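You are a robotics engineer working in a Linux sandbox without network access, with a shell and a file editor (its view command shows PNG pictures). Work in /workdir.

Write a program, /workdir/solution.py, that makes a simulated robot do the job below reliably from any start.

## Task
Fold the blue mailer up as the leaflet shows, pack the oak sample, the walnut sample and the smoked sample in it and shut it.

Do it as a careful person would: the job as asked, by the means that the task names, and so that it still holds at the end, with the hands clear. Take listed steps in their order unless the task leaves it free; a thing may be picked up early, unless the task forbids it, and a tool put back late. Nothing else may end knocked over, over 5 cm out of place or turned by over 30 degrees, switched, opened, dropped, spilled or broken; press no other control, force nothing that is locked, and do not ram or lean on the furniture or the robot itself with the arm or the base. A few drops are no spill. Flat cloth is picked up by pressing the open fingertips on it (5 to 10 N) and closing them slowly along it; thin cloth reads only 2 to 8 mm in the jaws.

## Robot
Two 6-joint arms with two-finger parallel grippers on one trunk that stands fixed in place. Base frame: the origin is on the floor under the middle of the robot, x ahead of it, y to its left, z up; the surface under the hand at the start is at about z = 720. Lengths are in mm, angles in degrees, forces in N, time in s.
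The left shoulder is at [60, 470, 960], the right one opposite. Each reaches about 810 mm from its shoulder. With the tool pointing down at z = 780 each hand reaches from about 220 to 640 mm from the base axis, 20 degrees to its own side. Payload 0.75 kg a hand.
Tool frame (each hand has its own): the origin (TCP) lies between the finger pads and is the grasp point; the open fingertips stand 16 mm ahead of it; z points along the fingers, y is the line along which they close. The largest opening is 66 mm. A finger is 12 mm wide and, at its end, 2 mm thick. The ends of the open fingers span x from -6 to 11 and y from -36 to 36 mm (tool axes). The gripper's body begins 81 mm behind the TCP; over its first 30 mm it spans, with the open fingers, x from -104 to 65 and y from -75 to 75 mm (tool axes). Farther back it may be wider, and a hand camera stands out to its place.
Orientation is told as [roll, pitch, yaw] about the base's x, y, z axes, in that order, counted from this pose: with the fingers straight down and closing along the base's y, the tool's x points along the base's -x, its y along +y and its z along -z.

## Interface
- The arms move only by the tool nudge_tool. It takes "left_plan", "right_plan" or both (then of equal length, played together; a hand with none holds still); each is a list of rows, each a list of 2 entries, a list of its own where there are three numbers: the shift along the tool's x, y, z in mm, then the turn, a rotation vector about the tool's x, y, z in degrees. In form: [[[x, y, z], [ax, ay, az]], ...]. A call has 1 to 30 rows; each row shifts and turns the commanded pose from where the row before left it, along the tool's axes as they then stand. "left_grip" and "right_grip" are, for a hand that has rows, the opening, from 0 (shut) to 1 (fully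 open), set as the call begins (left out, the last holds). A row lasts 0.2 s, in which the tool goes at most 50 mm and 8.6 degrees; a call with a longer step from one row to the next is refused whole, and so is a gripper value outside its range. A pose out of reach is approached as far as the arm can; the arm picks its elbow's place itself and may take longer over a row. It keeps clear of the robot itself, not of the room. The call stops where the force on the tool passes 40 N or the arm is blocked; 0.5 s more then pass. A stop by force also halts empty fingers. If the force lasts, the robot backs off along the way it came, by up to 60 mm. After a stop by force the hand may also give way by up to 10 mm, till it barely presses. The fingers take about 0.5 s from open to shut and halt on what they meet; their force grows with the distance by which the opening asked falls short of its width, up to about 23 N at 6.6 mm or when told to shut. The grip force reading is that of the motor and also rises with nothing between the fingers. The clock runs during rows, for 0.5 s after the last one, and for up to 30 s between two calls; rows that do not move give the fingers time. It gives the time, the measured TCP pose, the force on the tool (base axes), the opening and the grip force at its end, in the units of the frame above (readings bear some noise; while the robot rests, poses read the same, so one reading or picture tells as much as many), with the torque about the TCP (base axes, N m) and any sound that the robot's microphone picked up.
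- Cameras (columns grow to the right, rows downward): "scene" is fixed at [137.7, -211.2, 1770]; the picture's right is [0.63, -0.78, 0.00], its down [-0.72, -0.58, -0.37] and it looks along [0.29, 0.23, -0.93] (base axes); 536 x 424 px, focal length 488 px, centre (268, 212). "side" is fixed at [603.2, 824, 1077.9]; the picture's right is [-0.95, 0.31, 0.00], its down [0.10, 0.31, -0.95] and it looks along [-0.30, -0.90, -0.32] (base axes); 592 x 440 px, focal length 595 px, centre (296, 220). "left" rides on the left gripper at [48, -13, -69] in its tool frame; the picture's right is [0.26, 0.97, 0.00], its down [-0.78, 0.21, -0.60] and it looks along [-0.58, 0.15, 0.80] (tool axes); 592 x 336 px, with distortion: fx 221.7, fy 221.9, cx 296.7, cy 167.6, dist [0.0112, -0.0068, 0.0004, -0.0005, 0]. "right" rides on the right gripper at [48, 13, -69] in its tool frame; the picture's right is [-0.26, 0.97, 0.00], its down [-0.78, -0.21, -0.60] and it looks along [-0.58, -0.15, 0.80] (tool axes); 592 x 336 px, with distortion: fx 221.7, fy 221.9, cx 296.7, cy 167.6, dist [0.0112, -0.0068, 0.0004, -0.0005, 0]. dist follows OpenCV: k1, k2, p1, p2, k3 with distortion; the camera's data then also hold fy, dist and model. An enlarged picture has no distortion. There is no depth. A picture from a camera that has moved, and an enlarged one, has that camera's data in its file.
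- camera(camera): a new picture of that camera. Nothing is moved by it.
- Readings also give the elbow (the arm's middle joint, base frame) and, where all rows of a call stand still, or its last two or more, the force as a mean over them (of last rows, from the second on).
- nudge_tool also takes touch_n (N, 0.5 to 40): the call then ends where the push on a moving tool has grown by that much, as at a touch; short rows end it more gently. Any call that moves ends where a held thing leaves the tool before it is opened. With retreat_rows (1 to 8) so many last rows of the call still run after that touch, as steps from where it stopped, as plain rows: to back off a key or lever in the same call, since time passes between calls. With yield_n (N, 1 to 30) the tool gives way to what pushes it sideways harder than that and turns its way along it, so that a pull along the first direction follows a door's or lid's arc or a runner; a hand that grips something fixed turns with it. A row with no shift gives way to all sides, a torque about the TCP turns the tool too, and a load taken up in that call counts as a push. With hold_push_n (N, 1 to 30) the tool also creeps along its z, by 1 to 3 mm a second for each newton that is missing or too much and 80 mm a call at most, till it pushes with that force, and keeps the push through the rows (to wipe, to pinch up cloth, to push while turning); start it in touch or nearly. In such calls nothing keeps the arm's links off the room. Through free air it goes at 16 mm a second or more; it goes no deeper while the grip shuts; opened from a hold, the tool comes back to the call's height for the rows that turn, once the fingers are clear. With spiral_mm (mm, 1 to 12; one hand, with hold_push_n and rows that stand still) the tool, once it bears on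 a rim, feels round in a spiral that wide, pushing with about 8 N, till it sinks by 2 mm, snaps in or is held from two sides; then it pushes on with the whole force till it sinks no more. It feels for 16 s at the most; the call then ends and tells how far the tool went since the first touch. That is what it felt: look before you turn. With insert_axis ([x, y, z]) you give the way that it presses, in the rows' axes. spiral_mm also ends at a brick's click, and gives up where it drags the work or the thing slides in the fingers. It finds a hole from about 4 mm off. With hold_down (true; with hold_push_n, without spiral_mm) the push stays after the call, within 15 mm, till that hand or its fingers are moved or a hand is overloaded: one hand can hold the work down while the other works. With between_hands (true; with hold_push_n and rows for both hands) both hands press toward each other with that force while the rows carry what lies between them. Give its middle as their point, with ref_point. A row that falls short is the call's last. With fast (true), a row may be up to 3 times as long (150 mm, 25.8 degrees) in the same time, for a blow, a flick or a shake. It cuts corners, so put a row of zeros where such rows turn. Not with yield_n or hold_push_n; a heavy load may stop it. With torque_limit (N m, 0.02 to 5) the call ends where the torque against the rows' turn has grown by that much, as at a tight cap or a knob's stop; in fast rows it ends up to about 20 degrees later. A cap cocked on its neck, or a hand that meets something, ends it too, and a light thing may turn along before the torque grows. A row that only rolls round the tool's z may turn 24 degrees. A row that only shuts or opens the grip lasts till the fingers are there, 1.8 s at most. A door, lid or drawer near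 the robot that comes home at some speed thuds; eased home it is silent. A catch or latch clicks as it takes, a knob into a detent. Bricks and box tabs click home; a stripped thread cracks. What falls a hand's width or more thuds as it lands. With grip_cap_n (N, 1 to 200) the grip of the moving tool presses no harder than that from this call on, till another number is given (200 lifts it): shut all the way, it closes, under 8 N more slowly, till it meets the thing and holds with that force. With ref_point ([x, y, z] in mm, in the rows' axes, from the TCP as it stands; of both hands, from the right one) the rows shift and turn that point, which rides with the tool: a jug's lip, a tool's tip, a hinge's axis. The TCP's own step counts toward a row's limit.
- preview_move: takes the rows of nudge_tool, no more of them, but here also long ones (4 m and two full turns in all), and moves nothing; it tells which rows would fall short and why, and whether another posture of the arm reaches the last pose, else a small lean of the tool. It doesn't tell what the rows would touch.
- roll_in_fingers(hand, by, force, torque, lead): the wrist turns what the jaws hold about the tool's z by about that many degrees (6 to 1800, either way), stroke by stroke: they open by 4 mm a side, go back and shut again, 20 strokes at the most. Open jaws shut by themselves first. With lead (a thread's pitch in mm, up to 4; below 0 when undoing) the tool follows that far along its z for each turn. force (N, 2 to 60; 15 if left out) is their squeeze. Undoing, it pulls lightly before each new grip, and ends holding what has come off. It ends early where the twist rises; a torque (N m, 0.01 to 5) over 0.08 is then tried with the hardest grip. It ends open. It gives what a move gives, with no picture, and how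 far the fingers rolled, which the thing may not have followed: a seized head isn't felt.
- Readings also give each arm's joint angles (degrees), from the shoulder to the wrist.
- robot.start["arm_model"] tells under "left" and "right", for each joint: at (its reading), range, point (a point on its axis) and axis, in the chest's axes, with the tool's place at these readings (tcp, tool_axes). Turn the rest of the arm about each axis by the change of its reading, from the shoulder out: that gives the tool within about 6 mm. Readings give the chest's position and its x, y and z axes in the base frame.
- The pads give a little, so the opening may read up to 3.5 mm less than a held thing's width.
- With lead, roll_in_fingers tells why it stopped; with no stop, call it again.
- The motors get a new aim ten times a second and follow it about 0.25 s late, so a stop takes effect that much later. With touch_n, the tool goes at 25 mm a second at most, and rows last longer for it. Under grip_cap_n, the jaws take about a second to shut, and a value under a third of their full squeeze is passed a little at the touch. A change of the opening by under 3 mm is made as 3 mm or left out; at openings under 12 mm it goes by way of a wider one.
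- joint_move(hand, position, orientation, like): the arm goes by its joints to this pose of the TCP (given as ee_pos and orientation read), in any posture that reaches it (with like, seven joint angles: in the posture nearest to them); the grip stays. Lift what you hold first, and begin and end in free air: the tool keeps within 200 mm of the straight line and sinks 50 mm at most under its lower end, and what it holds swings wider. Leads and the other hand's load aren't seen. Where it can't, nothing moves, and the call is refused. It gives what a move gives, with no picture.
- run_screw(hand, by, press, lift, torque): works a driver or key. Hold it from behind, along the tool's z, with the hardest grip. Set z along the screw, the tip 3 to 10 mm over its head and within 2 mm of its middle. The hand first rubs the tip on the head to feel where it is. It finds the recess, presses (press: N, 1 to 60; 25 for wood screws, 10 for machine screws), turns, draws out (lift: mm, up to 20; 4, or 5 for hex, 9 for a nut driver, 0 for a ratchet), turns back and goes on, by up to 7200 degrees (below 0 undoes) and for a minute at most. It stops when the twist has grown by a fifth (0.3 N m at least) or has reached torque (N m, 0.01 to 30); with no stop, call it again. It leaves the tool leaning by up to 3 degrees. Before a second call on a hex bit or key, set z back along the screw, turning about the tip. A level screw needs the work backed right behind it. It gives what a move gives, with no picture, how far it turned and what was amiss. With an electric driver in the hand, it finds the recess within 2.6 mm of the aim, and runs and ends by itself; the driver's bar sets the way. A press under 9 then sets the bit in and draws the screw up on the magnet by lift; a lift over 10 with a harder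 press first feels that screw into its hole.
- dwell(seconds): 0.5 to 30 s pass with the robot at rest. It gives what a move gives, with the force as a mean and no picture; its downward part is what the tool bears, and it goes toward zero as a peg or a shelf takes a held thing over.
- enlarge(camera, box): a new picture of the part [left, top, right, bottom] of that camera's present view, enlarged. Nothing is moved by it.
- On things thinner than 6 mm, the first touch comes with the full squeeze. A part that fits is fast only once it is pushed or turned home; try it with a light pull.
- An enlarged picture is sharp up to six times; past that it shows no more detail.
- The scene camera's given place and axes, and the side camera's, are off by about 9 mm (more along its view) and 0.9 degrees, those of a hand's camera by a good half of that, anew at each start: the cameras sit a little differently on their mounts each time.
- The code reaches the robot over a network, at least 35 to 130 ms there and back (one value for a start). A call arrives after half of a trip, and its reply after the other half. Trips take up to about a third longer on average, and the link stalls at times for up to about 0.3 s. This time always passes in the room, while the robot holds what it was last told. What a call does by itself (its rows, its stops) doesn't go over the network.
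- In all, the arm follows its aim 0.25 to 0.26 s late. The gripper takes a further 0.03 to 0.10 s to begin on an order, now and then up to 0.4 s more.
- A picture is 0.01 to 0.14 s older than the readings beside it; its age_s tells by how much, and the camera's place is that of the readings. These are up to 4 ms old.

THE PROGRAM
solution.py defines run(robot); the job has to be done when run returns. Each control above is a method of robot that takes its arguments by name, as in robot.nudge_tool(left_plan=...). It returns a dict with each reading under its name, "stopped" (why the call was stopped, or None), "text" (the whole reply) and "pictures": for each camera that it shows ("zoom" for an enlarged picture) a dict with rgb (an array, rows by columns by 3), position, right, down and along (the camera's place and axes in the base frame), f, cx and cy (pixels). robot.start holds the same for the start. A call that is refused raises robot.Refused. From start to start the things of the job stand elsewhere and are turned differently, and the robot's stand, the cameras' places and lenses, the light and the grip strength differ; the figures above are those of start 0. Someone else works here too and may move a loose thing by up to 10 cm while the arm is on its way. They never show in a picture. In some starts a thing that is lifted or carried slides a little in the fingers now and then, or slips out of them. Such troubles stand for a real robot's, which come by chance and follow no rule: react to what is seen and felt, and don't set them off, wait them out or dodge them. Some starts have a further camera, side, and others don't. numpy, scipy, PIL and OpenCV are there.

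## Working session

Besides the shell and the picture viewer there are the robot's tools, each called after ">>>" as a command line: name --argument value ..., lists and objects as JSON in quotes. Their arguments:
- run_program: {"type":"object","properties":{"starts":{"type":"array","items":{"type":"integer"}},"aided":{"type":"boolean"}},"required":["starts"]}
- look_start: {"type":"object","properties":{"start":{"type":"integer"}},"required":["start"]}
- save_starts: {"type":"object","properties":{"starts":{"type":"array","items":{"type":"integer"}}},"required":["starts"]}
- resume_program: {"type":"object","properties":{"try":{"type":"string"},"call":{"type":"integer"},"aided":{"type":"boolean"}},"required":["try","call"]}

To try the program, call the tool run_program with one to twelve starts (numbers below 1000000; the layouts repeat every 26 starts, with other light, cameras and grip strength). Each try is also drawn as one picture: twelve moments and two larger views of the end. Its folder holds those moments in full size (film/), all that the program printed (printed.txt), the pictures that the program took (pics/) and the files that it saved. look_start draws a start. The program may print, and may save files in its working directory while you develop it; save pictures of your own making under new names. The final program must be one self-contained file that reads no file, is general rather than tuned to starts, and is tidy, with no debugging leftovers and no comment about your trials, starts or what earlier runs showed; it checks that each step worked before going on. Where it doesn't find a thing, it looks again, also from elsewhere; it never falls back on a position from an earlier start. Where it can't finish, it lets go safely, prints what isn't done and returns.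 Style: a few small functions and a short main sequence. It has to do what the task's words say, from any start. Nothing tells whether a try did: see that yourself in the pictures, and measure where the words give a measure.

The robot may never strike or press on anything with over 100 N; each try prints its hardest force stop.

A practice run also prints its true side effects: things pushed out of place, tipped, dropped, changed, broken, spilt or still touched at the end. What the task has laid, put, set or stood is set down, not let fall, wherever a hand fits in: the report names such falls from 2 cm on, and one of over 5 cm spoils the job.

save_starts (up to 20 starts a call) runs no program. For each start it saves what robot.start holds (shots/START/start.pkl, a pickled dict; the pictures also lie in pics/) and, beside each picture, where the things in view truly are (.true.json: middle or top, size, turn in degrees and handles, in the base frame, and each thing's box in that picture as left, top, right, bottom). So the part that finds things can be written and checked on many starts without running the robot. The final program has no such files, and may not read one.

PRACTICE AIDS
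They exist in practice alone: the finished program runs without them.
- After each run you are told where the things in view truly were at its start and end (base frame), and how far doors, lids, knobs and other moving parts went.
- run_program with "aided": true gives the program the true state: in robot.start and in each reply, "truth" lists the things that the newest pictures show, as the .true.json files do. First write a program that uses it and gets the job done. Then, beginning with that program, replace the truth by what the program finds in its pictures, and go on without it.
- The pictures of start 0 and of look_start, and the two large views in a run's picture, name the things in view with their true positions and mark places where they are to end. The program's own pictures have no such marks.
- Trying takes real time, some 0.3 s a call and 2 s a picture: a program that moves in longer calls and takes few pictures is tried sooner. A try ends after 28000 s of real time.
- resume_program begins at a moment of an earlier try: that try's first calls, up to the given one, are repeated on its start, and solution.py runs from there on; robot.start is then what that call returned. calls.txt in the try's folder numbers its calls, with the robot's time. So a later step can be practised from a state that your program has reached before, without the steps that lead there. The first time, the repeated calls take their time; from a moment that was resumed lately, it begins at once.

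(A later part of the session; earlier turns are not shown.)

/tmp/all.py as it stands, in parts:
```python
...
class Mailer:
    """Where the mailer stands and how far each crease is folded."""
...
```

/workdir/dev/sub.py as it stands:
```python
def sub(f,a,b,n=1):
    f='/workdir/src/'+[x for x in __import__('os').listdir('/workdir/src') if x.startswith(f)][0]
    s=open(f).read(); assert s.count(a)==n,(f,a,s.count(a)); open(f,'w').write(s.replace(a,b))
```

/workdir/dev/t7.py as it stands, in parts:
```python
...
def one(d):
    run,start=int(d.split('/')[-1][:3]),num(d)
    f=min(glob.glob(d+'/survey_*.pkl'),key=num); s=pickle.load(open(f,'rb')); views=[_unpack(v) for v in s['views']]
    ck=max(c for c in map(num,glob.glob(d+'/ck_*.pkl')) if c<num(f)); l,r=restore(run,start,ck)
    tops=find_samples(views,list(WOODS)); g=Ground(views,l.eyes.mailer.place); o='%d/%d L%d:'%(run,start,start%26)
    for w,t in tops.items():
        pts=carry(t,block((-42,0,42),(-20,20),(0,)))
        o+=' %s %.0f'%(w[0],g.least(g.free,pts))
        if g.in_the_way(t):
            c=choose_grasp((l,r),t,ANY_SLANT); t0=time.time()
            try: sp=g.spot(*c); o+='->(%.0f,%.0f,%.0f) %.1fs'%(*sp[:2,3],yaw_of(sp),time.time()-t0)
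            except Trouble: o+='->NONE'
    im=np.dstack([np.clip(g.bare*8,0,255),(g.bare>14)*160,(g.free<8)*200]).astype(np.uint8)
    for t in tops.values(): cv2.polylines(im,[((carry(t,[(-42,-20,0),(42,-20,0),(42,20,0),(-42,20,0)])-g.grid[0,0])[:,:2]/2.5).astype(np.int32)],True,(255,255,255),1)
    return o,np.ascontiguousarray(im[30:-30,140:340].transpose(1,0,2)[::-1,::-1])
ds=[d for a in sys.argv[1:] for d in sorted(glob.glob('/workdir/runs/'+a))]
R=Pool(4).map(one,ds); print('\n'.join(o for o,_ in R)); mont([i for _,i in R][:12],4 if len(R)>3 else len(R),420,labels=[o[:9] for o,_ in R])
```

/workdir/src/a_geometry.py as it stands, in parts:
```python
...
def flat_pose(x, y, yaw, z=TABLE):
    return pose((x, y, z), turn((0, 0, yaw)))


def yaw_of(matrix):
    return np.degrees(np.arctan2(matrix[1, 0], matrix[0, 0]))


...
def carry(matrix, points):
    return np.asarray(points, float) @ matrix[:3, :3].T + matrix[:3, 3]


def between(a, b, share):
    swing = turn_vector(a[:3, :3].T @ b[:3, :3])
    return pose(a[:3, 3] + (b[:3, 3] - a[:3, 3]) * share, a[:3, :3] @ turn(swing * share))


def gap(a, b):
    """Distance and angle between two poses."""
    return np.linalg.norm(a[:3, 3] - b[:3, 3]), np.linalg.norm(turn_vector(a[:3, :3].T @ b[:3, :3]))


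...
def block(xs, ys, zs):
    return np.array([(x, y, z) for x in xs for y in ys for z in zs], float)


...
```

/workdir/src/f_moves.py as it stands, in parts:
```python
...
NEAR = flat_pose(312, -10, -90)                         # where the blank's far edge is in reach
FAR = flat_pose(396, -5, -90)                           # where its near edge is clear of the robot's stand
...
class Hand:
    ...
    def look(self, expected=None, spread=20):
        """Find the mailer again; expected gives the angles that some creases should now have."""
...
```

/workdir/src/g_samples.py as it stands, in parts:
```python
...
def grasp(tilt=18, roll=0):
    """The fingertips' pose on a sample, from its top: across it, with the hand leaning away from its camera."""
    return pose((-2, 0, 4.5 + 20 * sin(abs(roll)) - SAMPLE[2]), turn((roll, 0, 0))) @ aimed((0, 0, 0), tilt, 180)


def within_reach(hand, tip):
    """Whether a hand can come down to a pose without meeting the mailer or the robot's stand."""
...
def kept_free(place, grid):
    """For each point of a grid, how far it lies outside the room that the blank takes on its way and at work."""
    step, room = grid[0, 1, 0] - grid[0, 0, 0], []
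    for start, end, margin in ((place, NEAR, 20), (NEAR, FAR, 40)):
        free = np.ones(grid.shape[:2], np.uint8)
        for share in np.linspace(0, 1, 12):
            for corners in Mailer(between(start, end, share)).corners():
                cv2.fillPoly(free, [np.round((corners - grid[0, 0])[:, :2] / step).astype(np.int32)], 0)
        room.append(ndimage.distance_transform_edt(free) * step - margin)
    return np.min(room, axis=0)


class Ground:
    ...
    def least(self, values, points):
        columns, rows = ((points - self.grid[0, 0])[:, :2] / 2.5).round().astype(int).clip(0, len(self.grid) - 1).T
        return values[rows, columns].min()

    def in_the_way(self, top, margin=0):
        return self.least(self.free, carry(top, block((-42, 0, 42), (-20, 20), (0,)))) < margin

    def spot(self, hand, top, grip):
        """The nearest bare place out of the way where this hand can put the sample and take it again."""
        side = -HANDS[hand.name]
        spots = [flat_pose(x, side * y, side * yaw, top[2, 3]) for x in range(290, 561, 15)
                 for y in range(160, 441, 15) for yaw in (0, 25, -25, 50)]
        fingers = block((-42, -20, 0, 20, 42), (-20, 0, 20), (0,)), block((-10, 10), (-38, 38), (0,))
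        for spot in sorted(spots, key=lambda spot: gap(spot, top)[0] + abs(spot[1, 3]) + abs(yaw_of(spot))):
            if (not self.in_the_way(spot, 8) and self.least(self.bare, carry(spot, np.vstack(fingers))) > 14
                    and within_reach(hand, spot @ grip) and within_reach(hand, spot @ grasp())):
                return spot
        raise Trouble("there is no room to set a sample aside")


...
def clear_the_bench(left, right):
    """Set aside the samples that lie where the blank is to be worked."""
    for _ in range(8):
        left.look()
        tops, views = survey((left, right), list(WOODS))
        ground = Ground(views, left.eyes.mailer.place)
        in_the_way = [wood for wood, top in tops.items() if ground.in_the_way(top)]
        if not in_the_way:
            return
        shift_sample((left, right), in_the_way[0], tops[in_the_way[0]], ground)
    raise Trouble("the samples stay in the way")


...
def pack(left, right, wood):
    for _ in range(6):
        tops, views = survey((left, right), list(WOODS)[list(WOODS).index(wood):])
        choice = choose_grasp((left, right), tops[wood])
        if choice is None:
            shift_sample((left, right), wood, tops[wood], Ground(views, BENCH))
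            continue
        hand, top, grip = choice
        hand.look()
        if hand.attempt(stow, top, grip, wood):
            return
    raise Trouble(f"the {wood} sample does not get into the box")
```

View /workdir/dev/a.png

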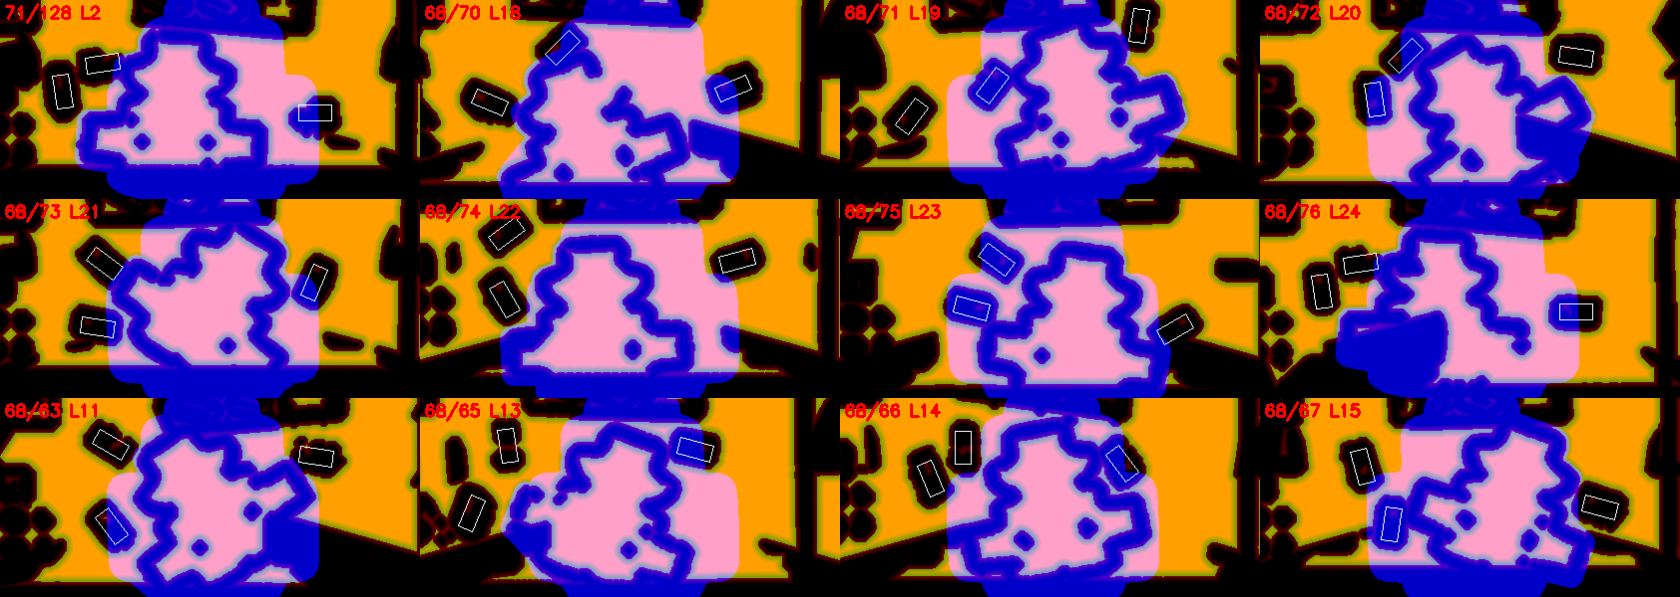

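```bash
cd /workdir && cat > dev/s1.py <<'E'
import sys; sys.path.insert(0,'dev')
from sub import sub
sub('g','''    for start, end, margin in ((place, NEAR, 20), (NEAR, FAR, 40)):
        free = np.ones(grid.shape[:2], np.uint8)
        for share in np.linspace(0, 1, 12):
            for corners in Mailer(between(start, end, share)).corners():
                cv2.fillPoly(free, [np.round((corners - grid[0, 0])[:, :2] / step).astype(np.int32)], 0)
        room.append(ndimage.distance_transform_edt(free) * step - margin)
''','''    for (start, end, margin), share in product(((place, NEAR, 8), (NEAR, FAR, 40)), np.linspace(0, 1, 12)):
        free = np.ones(grid.shape[:2], np.uint8)
        for corners in Mailer(between(start, end, share)).corners():
            cv2.fillPoly(free, [np.round((corners - grid[0, 0])[:, :2] / step).astype(np.int32)], 0)
        margin = max(margin, min(margin + 40 * share, 20))
        room.append(cv2.distanceTransform(free, cv2.DIST_L2, 5) * step - margin)
''')
sub('g','''        spots = [flat_pose(x, side * y, side * yaw, top[2, 3]) for x in range(290, 561, 15)
                 for y in range(160, 441, 15) for yaw in (0, 25, -25, 50)]
        fingers = block((-42, -20, 0, 20, 42), (-20, 0, 20), (0,)), block((-10, 10), (-38, 38), (0,))
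        for spot in sorted(spots, key=lambda spot: gap(spot, top)[0] + abs(spot[1, 3]) + abs(yaw_of(spot))):
            if (not self.in_the_way(spot, 8) and self.least(self.bare, carry(spot, np.vstack(fingers))) > 14
                    and within_reach(hand, spot @ grip) and within_reach(hand, spot @ grasp())):
                return spot
''','''        spots = sorted((flat_pose(x, side * y, side * yaw, top[2, 3]) for x, y, yaw in
                        product(range(290, 581, 10), range(160, 471, 10), (0, 25, -25, 50, -50, 75))),
                       key=lambda spot: np.linalg.norm((spot - top)[:2, 3]) + abs(spot[1, 3]) + abs(yaw_of(spot)))
        taken = np.vstack([block((-42, -20, 0, 20, 42), (-20, 0, 20), (0,)), block((-10, 10), (-38, 38), (0,))])
        for spare, spot in product((14, 8, 2), spots):
            if (not self.in_the_way(spot, 7) and self.least(self.bare, carry(spot, taken)) > spare
                    and within_reach(hand, spot @ grip) and within_reach(hand, spot @ grasp())):
                return spot
''')
sub('g','''    for _ in range(8):
        left.look()''','''    for _ in range(16):
        left.look()''')
sub('g','''    for _ in range(6):
        tops, views = survey''','''    for _ in range(10):
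        tops, views = survey''')
E
python3 dev/s1.py && sed -i "s/        if g.in_the_way(t):/        if g.in_the_way(t,15):/; s/try: sp=g.spot(\*c); o+='->(%.0f,%.0f,%.0f) %.1fs'%(\*sp\[:2,3\],yaw_of(sp),time.time()-t0)/try: sp=g.spot(*c); o+='->(%.0f,%.0f,%.0f) b%.0f %.1fs'%(*sp[:2,3],yaw_of(sp),g.least(g.bare,carry(sp,block((-42,0,42),(-20,20),(0,)))),time.time()-t0)/" dev/t7.py && python3 dev/t7.py 071_start128 068_start76 068_start7[0-5] '059_start*' '057_start*'
```

```text
multiprocessing.pool.RemoteTraceback: 
"""
Traceback (most recent call last):
  File "/workdir/dev/t7.py", line 8, in one
    f=min(glob.glob(d+'/survey_*.pkl'),key=num); s=pickle.load(open(f,'rb')); views=[_unpack(v) for v in s['views']]
ValueError: min() iterable argument is empty
"""

The above exception was the direct cause of the following exception:

Traceback (most recent call last):
  File "/workdir/dev/t7.py", line 22, in <module>
    R=Pool(4).map(one,ds); print('\n'.join(o for o,_ in R)); mont([i for _,i in R][:12],4 if len(R)>3 else len(R),420,labels=[o[:9] for o,_ in R])
ValueError: min() iterable argument is empty
```

```bash
cd /workdir && for d in runs/057_start* runs/059_start* runs/053_start*; do ls $d/survey_*.pkl >/dev/null 2>&1 || echo "$d: $(tail -2 $d/log.txt | tr '\n' ' ' | cut -c1-150)"; done; sed -i "s|for d in sorted(glob.glob('/workdir/runs/'+a))\]|for d in sorted(glob.glob('/workdir/runs/'+a)) if glob.glob(d+'/survey_*.pkl')]|" dev/t7.py; python3 dev/t7.py 071_start128 068_start76 068_start7[0-5] '059_start*' '057_start*'
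```

```text
runs/057_start46: PRINT Stopped, because the blank is not in sight. Not done: finding the blank; making room; raising the back wall; raising the front wall; creasing th
runs/053_start34: PRINT Stopped, because the blank is not in sight. Not done: finding the blank; making room; raising the back wall; raising the front wall; creasing th
71/128 L24: o 45 w 4->(580,230,50) b14 0.2s s -40->(540,-220,0) b18 0.3s
68/76 L24: o 46 s -40->(540,-230,0) b15 0.2s w 10->(570,370,0) b21 0.3s
68/70 L18: o 36 w -40->(580,270,0) b18 0.2s s -35->(550,-210,0) b18 0.2s
68/71 L19: o 55 w -40->(540,200,0) b16 0.1s s 22
68/72 L20: w -40->(560,260,0) b23 0.2s o -35->(560,260,0) b23 0.2s s 40
68/73 L21: o -12->(460,340,0) b15 0.3s w 7->(460,340,0) b15 0.3s s -35->(580,-220,0) b22 0.2s
68/74 L22: o 28 w 103 s 15->(430,-290,0) b18 0.3s
68/75 L23: o -40->(530,250,0) b40 0.3s s 0->(450,-290,0) b15 0.2s w -40->(580,230,0) b20 0.2s
59/46 L20: s 43 o -32->(560,260,0) b23 0.2s w -40->(560,260,0) b23 0.2s
59/52 L0: o 63 w 5->(430,280,0) b18 0.2s s 53
59/53 L1: o 27 s 156 w 13->(440,280,0) b15 0.3s
59/54 L2: o 47 w 17 s -38->(540,-250,0) b35 0.2s
59/56 L4: o -40->(450,320,0) b17 0.2s w -2->(580,310,0) b19 0.3s s 29
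59/57 L5: o -40->(540,200,0) b45 0.2s w -40->(580,-330,-50) b14 0.3s s 48
59/58 L6: o 65 w 75 s -40->(540,-210,0) b75 0.2s
59/59 L7: o 50 w -40->(560,250,0) b15 0.3s s 25
59/60 L8: o -35->(530,280,0) b19 0.1s w 22 s -38->(540,-220,0) b16 0.2s
59/61 L9: o -30->(550,210,0) b14 0.2s s 38 w 120
59/62 L10: o 115 w 27 s -12->(450,-290,0) b17 0.4s
59/64 L12: o 22 s 26 w -13->(580,330,0) b35 0.2s
57/37 L11: o -40->(480,290,0) b16 0.1s w 38 s 19
57/39 L13: w 62 o 82 s -40->(550,-270,0) b38 0.2s
57/41 L15: s 15 w 2->(390,300,0) b15 0.2s o -40->(390,300,0) b15 0.2s
57/43 L17: w -5->(570,270,0) b32 0.3s s -8->(580,-300,0) b18 0.2s o -40->(460,280,0) b17 0.2s
57/44 L18: o 37 w -35->(550,280,0) b25 0.3s s -33->(550,-210,0) b21 0.3s
57/45 L19: o 60 w -40->(540,200,0) b24 0.1s s 22
57/47 L21: o -12->(460,320,25) b16 0.4s s -30->(580,-220,0) b20 0.3s w 11->(460,320,25) b16 0.4s
57/48 L22: w 103 s 8->(430,-290,0) b14 0.2s o 28
57/49 L23: o -40->(470,280,0) b14 0.1s w -40->(580,230,0) b20 0.1s s -2->(460,-290,0) b21 0.1s
57/50 L24: o 49 w 14->(570,360,0) b15 0.4s s -40->(540,-220,0) b15 0.3s
57/51 L25: s -40->(550,-210,0) b18 0.1s w 42 o 138
```

```bash
cd /workdir && wc -l src/*.py && cat src/g_samples.py
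```

```text
  106 src/a_geometry.py
  243 src/b_arms.py
   94 src/c_card.py
  340 src/d_vision.py
  105 src/e_eyes.py
  240 src/f_moves.py
  195 src/g_samples.py
  505 src/h_folding.py
   31 src/i_main.py
 1859 total

# ---------------------------------------------------------------- handling the samples

SURVEYS = [aimed((270, -60, 240), 15, -90, -90), aimed((140, 0, 220), 15, 180, -175), aimed((420, 0, 240), 15)]
BERTHS = [(-25, 1), (25, 1), (0, 2)]                    # in the box: how far to the right, and in which layer
CARRYING = 100                                          # the fingertips' height on the way


def survey(hands, woods):
    """Look over the table till the named samples are seen. Gives their tops and the views."""
    eyes, views = hands[0].eyes, []
    for viewpoint in SURVEYS:
        both_fly(hands, viewpoint)
        views += [eyes.view(camera) for camera in ("scene", *HANDS)]
        tops = find_samples(views, woods)
        if len(tops) == len(woods):
            both_fly(hands, HOME)
            return tops, views
    raise Trouble(f"the {' and the '.join(wood for wood in woods if wood not in tops)} sample cannot be seen")


def grasp(tilt=18, roll=0):
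    """The fingertips' pose on a sample, from its top: across it, with the hand leaning away from its camera."""
    return pose((-2, 0, 4.5 + 20 * sin(abs(roll)) - SAMPLE[2]), turn((roll, 0, 0))) @ aimed((0, 0, 0), tilt, 180)


def within_reach(hand, tip):
    """Whether a hand can come down to a pose without meeting the mailer or the robot's stand."""
    if not all(hand.arm.reaches(shift(tip, z=height)) for height in (0, CARRYING)):
        return False
    body = carry(tip, np.vstack([fill(hull)[::5] for hull in hand_hulls(OPENING)[2:]]))
    card = np.vstack([fill(corners)[::3] for corners in hand.eyes.mailer.corners()])
    return body[:, 0].min() > BEAM[:, 0].max() + 12 and cKDTree(card).query(body)[0].min() > 16


def choose_grasp(hands, top, slants=((18, 0),)):
    """A hand, the sample's top as that hand is to take it, and the grasp; or None if it is out of reach.

    The hand rather leans toward the robot than toward what stands round the work.
    """
    ways = sorted((top, top @ flat_pose(0, 0, 180, 0)), key=lambda way: -way[:2, 0] @ way[:2, 3])
    for slant in slants:
        for hand in sorted(hands, key=lambda hand: HANDS[hand.name] * top[1, 3]):
            for way in ways:
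                if HANDS[hand.name] * top[1, 3] < 60 and within_reach(hand, way @ grasp(*slant)):
                    return hand, way, grasp(*slant)
    return None


ANY_SLANT = [(tilt, roll) for roll in (0, 7, -7, 13, -13) for tilt in (18, 30, 5, 42)]


def check_hold(hand):
    if not 33 < hand.arm.width < 44:
        raise Trouble("the sample is not in the fingers")


def sample_near(hand, top, distance, least):
    """A sample's top as the hand's camera sees it, if that is within a distance of the given one."""
    seen = measure_sample(hand.eyes.view(hand.name), top, distance, least)
    turned = 90 if seen is None else wrap(yaw_of(seen) - yaw_of(top), 180)
    if abs(turned) > 15:
        raise Trouble("the sample is not where it should be")
    return flat_pose(*seen[:2, 3], yaw_of(top) + turned, top[2, 3])


def pick(hand, top, grip):
    """Look at a sample from close by, take it by its middle and lift it."""
    rig, name = hand.rig, hand.name
    rig.travel({name: shift(top @ grip, z=CARRYING)}, {name: OPENING})
    rig.move({name: shift(top @ grip, z=60)})
    top = sample_near(hand, top, 28, 0.42)
    rig.move({name: shift(top @ grip, z=22)})
    hand.settle()
    sample_near(hand, top, 9, 0.3)
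    rig.move({name: top @ grip}, 6)
    hand.grip(0, 5)
    check_hold(hand)
    rig.move({name: shift(top @ grip, z=CARRYING)}, 15)
    check_hold(hand)


def set_down(hand, tip):
    """Lower the sample from the carrying height till it rests, and let it go."""
    rig, name = hand.rig, hand.name
    over = pose((*tip[:2, 3], TABLE + CARRYING), tip[:3, :3])
    rig.move({name: over}, 25)
    check_hold(hand)
    rig.move({name: shift(tip, z=20)}, 12)
    hand.settle()
    check_hold(hand)
    rig.move({name: shift(tip, z=-1.5)}, 4)
    hand.grip(SAMPLE[1] + 7)
    rig.move({name: over}, 12)


def kept_free(place, grid):
    """For each point of a grid, how far it lies outside the room that the blank takes on its way and at work."""
    step, room = grid[0, 1, 0] - grid[0, 0, 0], []
    for (start, end, margin), share in product(((place, NEAR, 8), (NEAR, FAR, 40)), np.linspace(0, 1, 12)):
        free = np.ones(grid.shape[:2], np.uint8)
        for corners in Mailer(between(start, end, share)).corners():
            cv2.fillPoly(free, [np.round((corners - grid[0, 0])[:, :2] / step).astype(np.int32)], 0)
        margin = max(margin, min(margin + 40 * share, 20))
        room.append(cv2.distanceTransform(free, cv2.DIST_L2, 5) * step - margin)
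    return np.min(room, axis=0)


class Ground:
    """A map of the table that tells where a sample is in the way and where one can be set aside."""

    def __init__(self, views, place):
        self.grid = level_grid((430, 0, TABLE), 600, 2.5)
        self.bare, self.free = bare_room(views, self.grid), kept_free(place, self.grid)

    def least(self, values, points):
        columns, rows = ((points - self.grid[0, 0])[:, :2] / 2.5).round().astype(int).clip(0, len(self.grid) - 1).T
        return values[rows, columns].min()

    def in_the_way(self, top, margin=0):
        return self.least(self.free, carry(top, block((-42, 0, 42), (-20, 20), (0,)))) < margin

    def spot(self, hand, top, grip):
        """The nearest bare place out of the way where this hand can put the sample and take it again."""
        side = -HANDS[hand.name]
        spots = sorted((flat_pose(x, side * y, side * yaw, top[2, 3]) for x, y, yaw in
                        product(range(290, 581, 10), range(160, 471, 10), (0, 25, -25, 50, -50, 75))),
                       key=lambda spot: np.linalg.norm((spot - top)[:2, 3]) + abs(spot[1, 3]) + abs(yaw_of(spot)))
        taken = np.vstack([block((-42, -20, 0, 20, 42), (-20, 0, 20), (0,)), block((-10, 10), (-38, 38), (0,))])
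        for spare, spot in product((14, 8, 2), spots):
            if (not self.in_the_way(spot, 7) and self.least(self.bare, carry(spot, taken)) > spare
                    and within_reach(hand, spot @ grip) and within_reach(hand, spot @ grasp())):
                return spot
        raise Trouble("there is no room to set a sample aside")


def set_aside(hand, top, grip, ground):
    spot = ground.spot(hand, top, grip)
    pick(hand, top, grip)
    hand.rig.travel({hand.name: shift(spot @ grip, z=CARRYING)})
    set_down(hand, spot @ grip)
    hand.home()


def shift_sample(hands, wood, top, ground):
    choice = choose_grasp(hands, top, ANY_SLANT)
    if choice is None:
        raise Trouble(f"the {wood} sample is out of reach")
    choice[0].attempt(set_aside, *choice[1:], ground)


def clear_the_bench(left, right):
    """Set aside the samples that lie where the blank is to be worked."""
    for _ in range(16):
        left.look()
        tops, views = survey((left, right), list(WOODS))
        ground = Ground(views, left.eyes.mailer.place)
        in_the_way = [wood for wood, top in tops.items() if ground.in_the_way(top)]
        if not in_the_way:
            return
        shift_sample((left, right), in_the_way[0], tops[in_the_way[0]], ground)
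    raise Trouble("the samples stay in the way")


def berth(hand, wood):
    """Where a sample's top is to be in the box."""
    across, layer = BERTHS[list(WOODS).index(wood)]
    return hand.eyes.mailer.place @ flat_pose(across, 2.5, 90, CARD + layer * SAMPLE[2])


def stow(hand, top, grip, wood):
    """Carry a sample into the box, and see that it lies in its place there."""
    pick(hand, top, grip)
    hand.rig.travel({hand.name: hand.eyes.mailer.place @ flat_pose(290 * HANDS[hand.name], -10, 90, CARRYING + 12)
                     @ grip})
    check_hold(hand)
    set_down(hand, berth(hand, wood) @ grip)
    hand.grip(OPENING, 2)
    sample_near(hand, berth(hand, wood), 15, 0.45)
    hand.go(shift(hand.at(), x=260 - hand.at()[0, 3]), 30)


def pack(left, right, wood):
    for _ in range(10):
        tops, views = survey((left, right), list(WOODS)[list(WOODS).index(wood):])
        choice = choose_grasp((left, right), tops[wood])
        if choice is None:
            shift_sample((left, right), wood, tops[wood], Ground(views, BENCH))
            continue
        hand, top, grip = choice
        hand.look()
        if hand.attempt(stow, top, grip, wood):
            return
    raise Trouble(f"the {wood} sample does not get into the box")
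```

```bash
cd /workdir && cat dev/t7.py; cat dev/build.sh; cat dev/sum.sh
```

```text
# spots for samples in the way: how many, on the first survey of each run
exec(open('/workdir/dev/lk.py').read())
import re
from multiprocessing import Pool
num=lambda f:int(re.findall(r'\d+',f)[-1])
def one(d):
    run,start=int(d.split('/')[-1][:3]),num(d)
    f=min(glob.glob(d+'/survey_*.pkl'),key=num); s=pickle.load(open(f,'rb')); views=[_unpack(v) for v in s['views']]
    ck=max(c for c in map(num,glob.glob(d+'/ck_*.pkl')) if c<num(f)); l,r=restore(run,start,ck)
    tops=find_samples(views,list(WOODS)); g=Ground(views,l.eyes.mailer.place); o='%d/%d L%d:'%(run,start,start%26)
    for w,t in tops.items():
        pts=carry(t,block((-42,0,42),(-20,20),(0,)))
        o+=' %s %.0f'%(w[0],g.least(g.free,pts))
        if g.in_the_way(t,15):
            c=choose_grasp((l,r),t,ANY_SLANT); t0=time.time()
            try: sp=g.spot(*c); o+='->(%.0f,%.0f,%.0f) b%.0f %.1fs'%(*sp[:2,3],yaw_of(sp),g.least(g.bare,carry(sp,block((-42,0,42),(-20,20),(0,)))),time.time()-t0)
            except Trouble: o+='->NONE'
    im=np.dstack([np.clip(g.bare*8,0,255),(g.bare>14)*160,(g.free<8)*200]).astype(np.uint8)
    for t in tops.values(): cv2.polylines(im,[((carry(t,[(-42,-20,0),(42,-20,0),(42,20,0),(-42,20,0)])-g.grid[0,0])[:,:2]/2.5).astype(np.int32)],True,(255,255,255),1)
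    return o,np.ascontiguousarray(im[30:-30,140:340].transpose(1,0,2)[::-1,::-1])
ds=[d for a in sys.argv[1:] for d in sorted(glob.glob('/workdir/runs/'+a)) if glob.glob(d+'/survey_*.pkl')]
R=Pool(4).map(one,ds); print('\n'.join(o for o,_ in R)); mont([i for _,i in R][:12],4 if len(R)>3 else len(R),420,labels=[o[:9] for o,_ in R])
#!/bin/bash
cd /workdir; cat src/*.py dev/hook.py "$@" > solution.py; python3 -m py_compile solution.py
#!/bin/bash
# one line a start: retries, failed looks, prints, final truth
for d in /workdir/runs/$1_start*; do L=$d/log.txt
echo "${d##*start}: $(grep -E '^#[0-9]+ t[0-9]+ (left|right) ' $L | awk '$4!~/hold/ && $5>0 && $5+0==$5{printf "%s:%s ",$4,$5}')| F$(grep -c FAIL $L) cs$(grep -c ' close_side' $L) st$(grep -c ' stow' $L) as$(grep -c ' set_aside' $L) | $(grep PRINT $L | cut -c7-70 | tr '\n' ';') $(grep ' T(' $L | tail -1 | grep -oE 'T\([^)]*\)|lid=[0-9-]+|tf=[0-9-]+|lw=[0-9]+' | tr '\n' ' ') E$(grep 'look ok' $L | tail -1 | grep -oE ' lid=[0-9-]+')"
done
```

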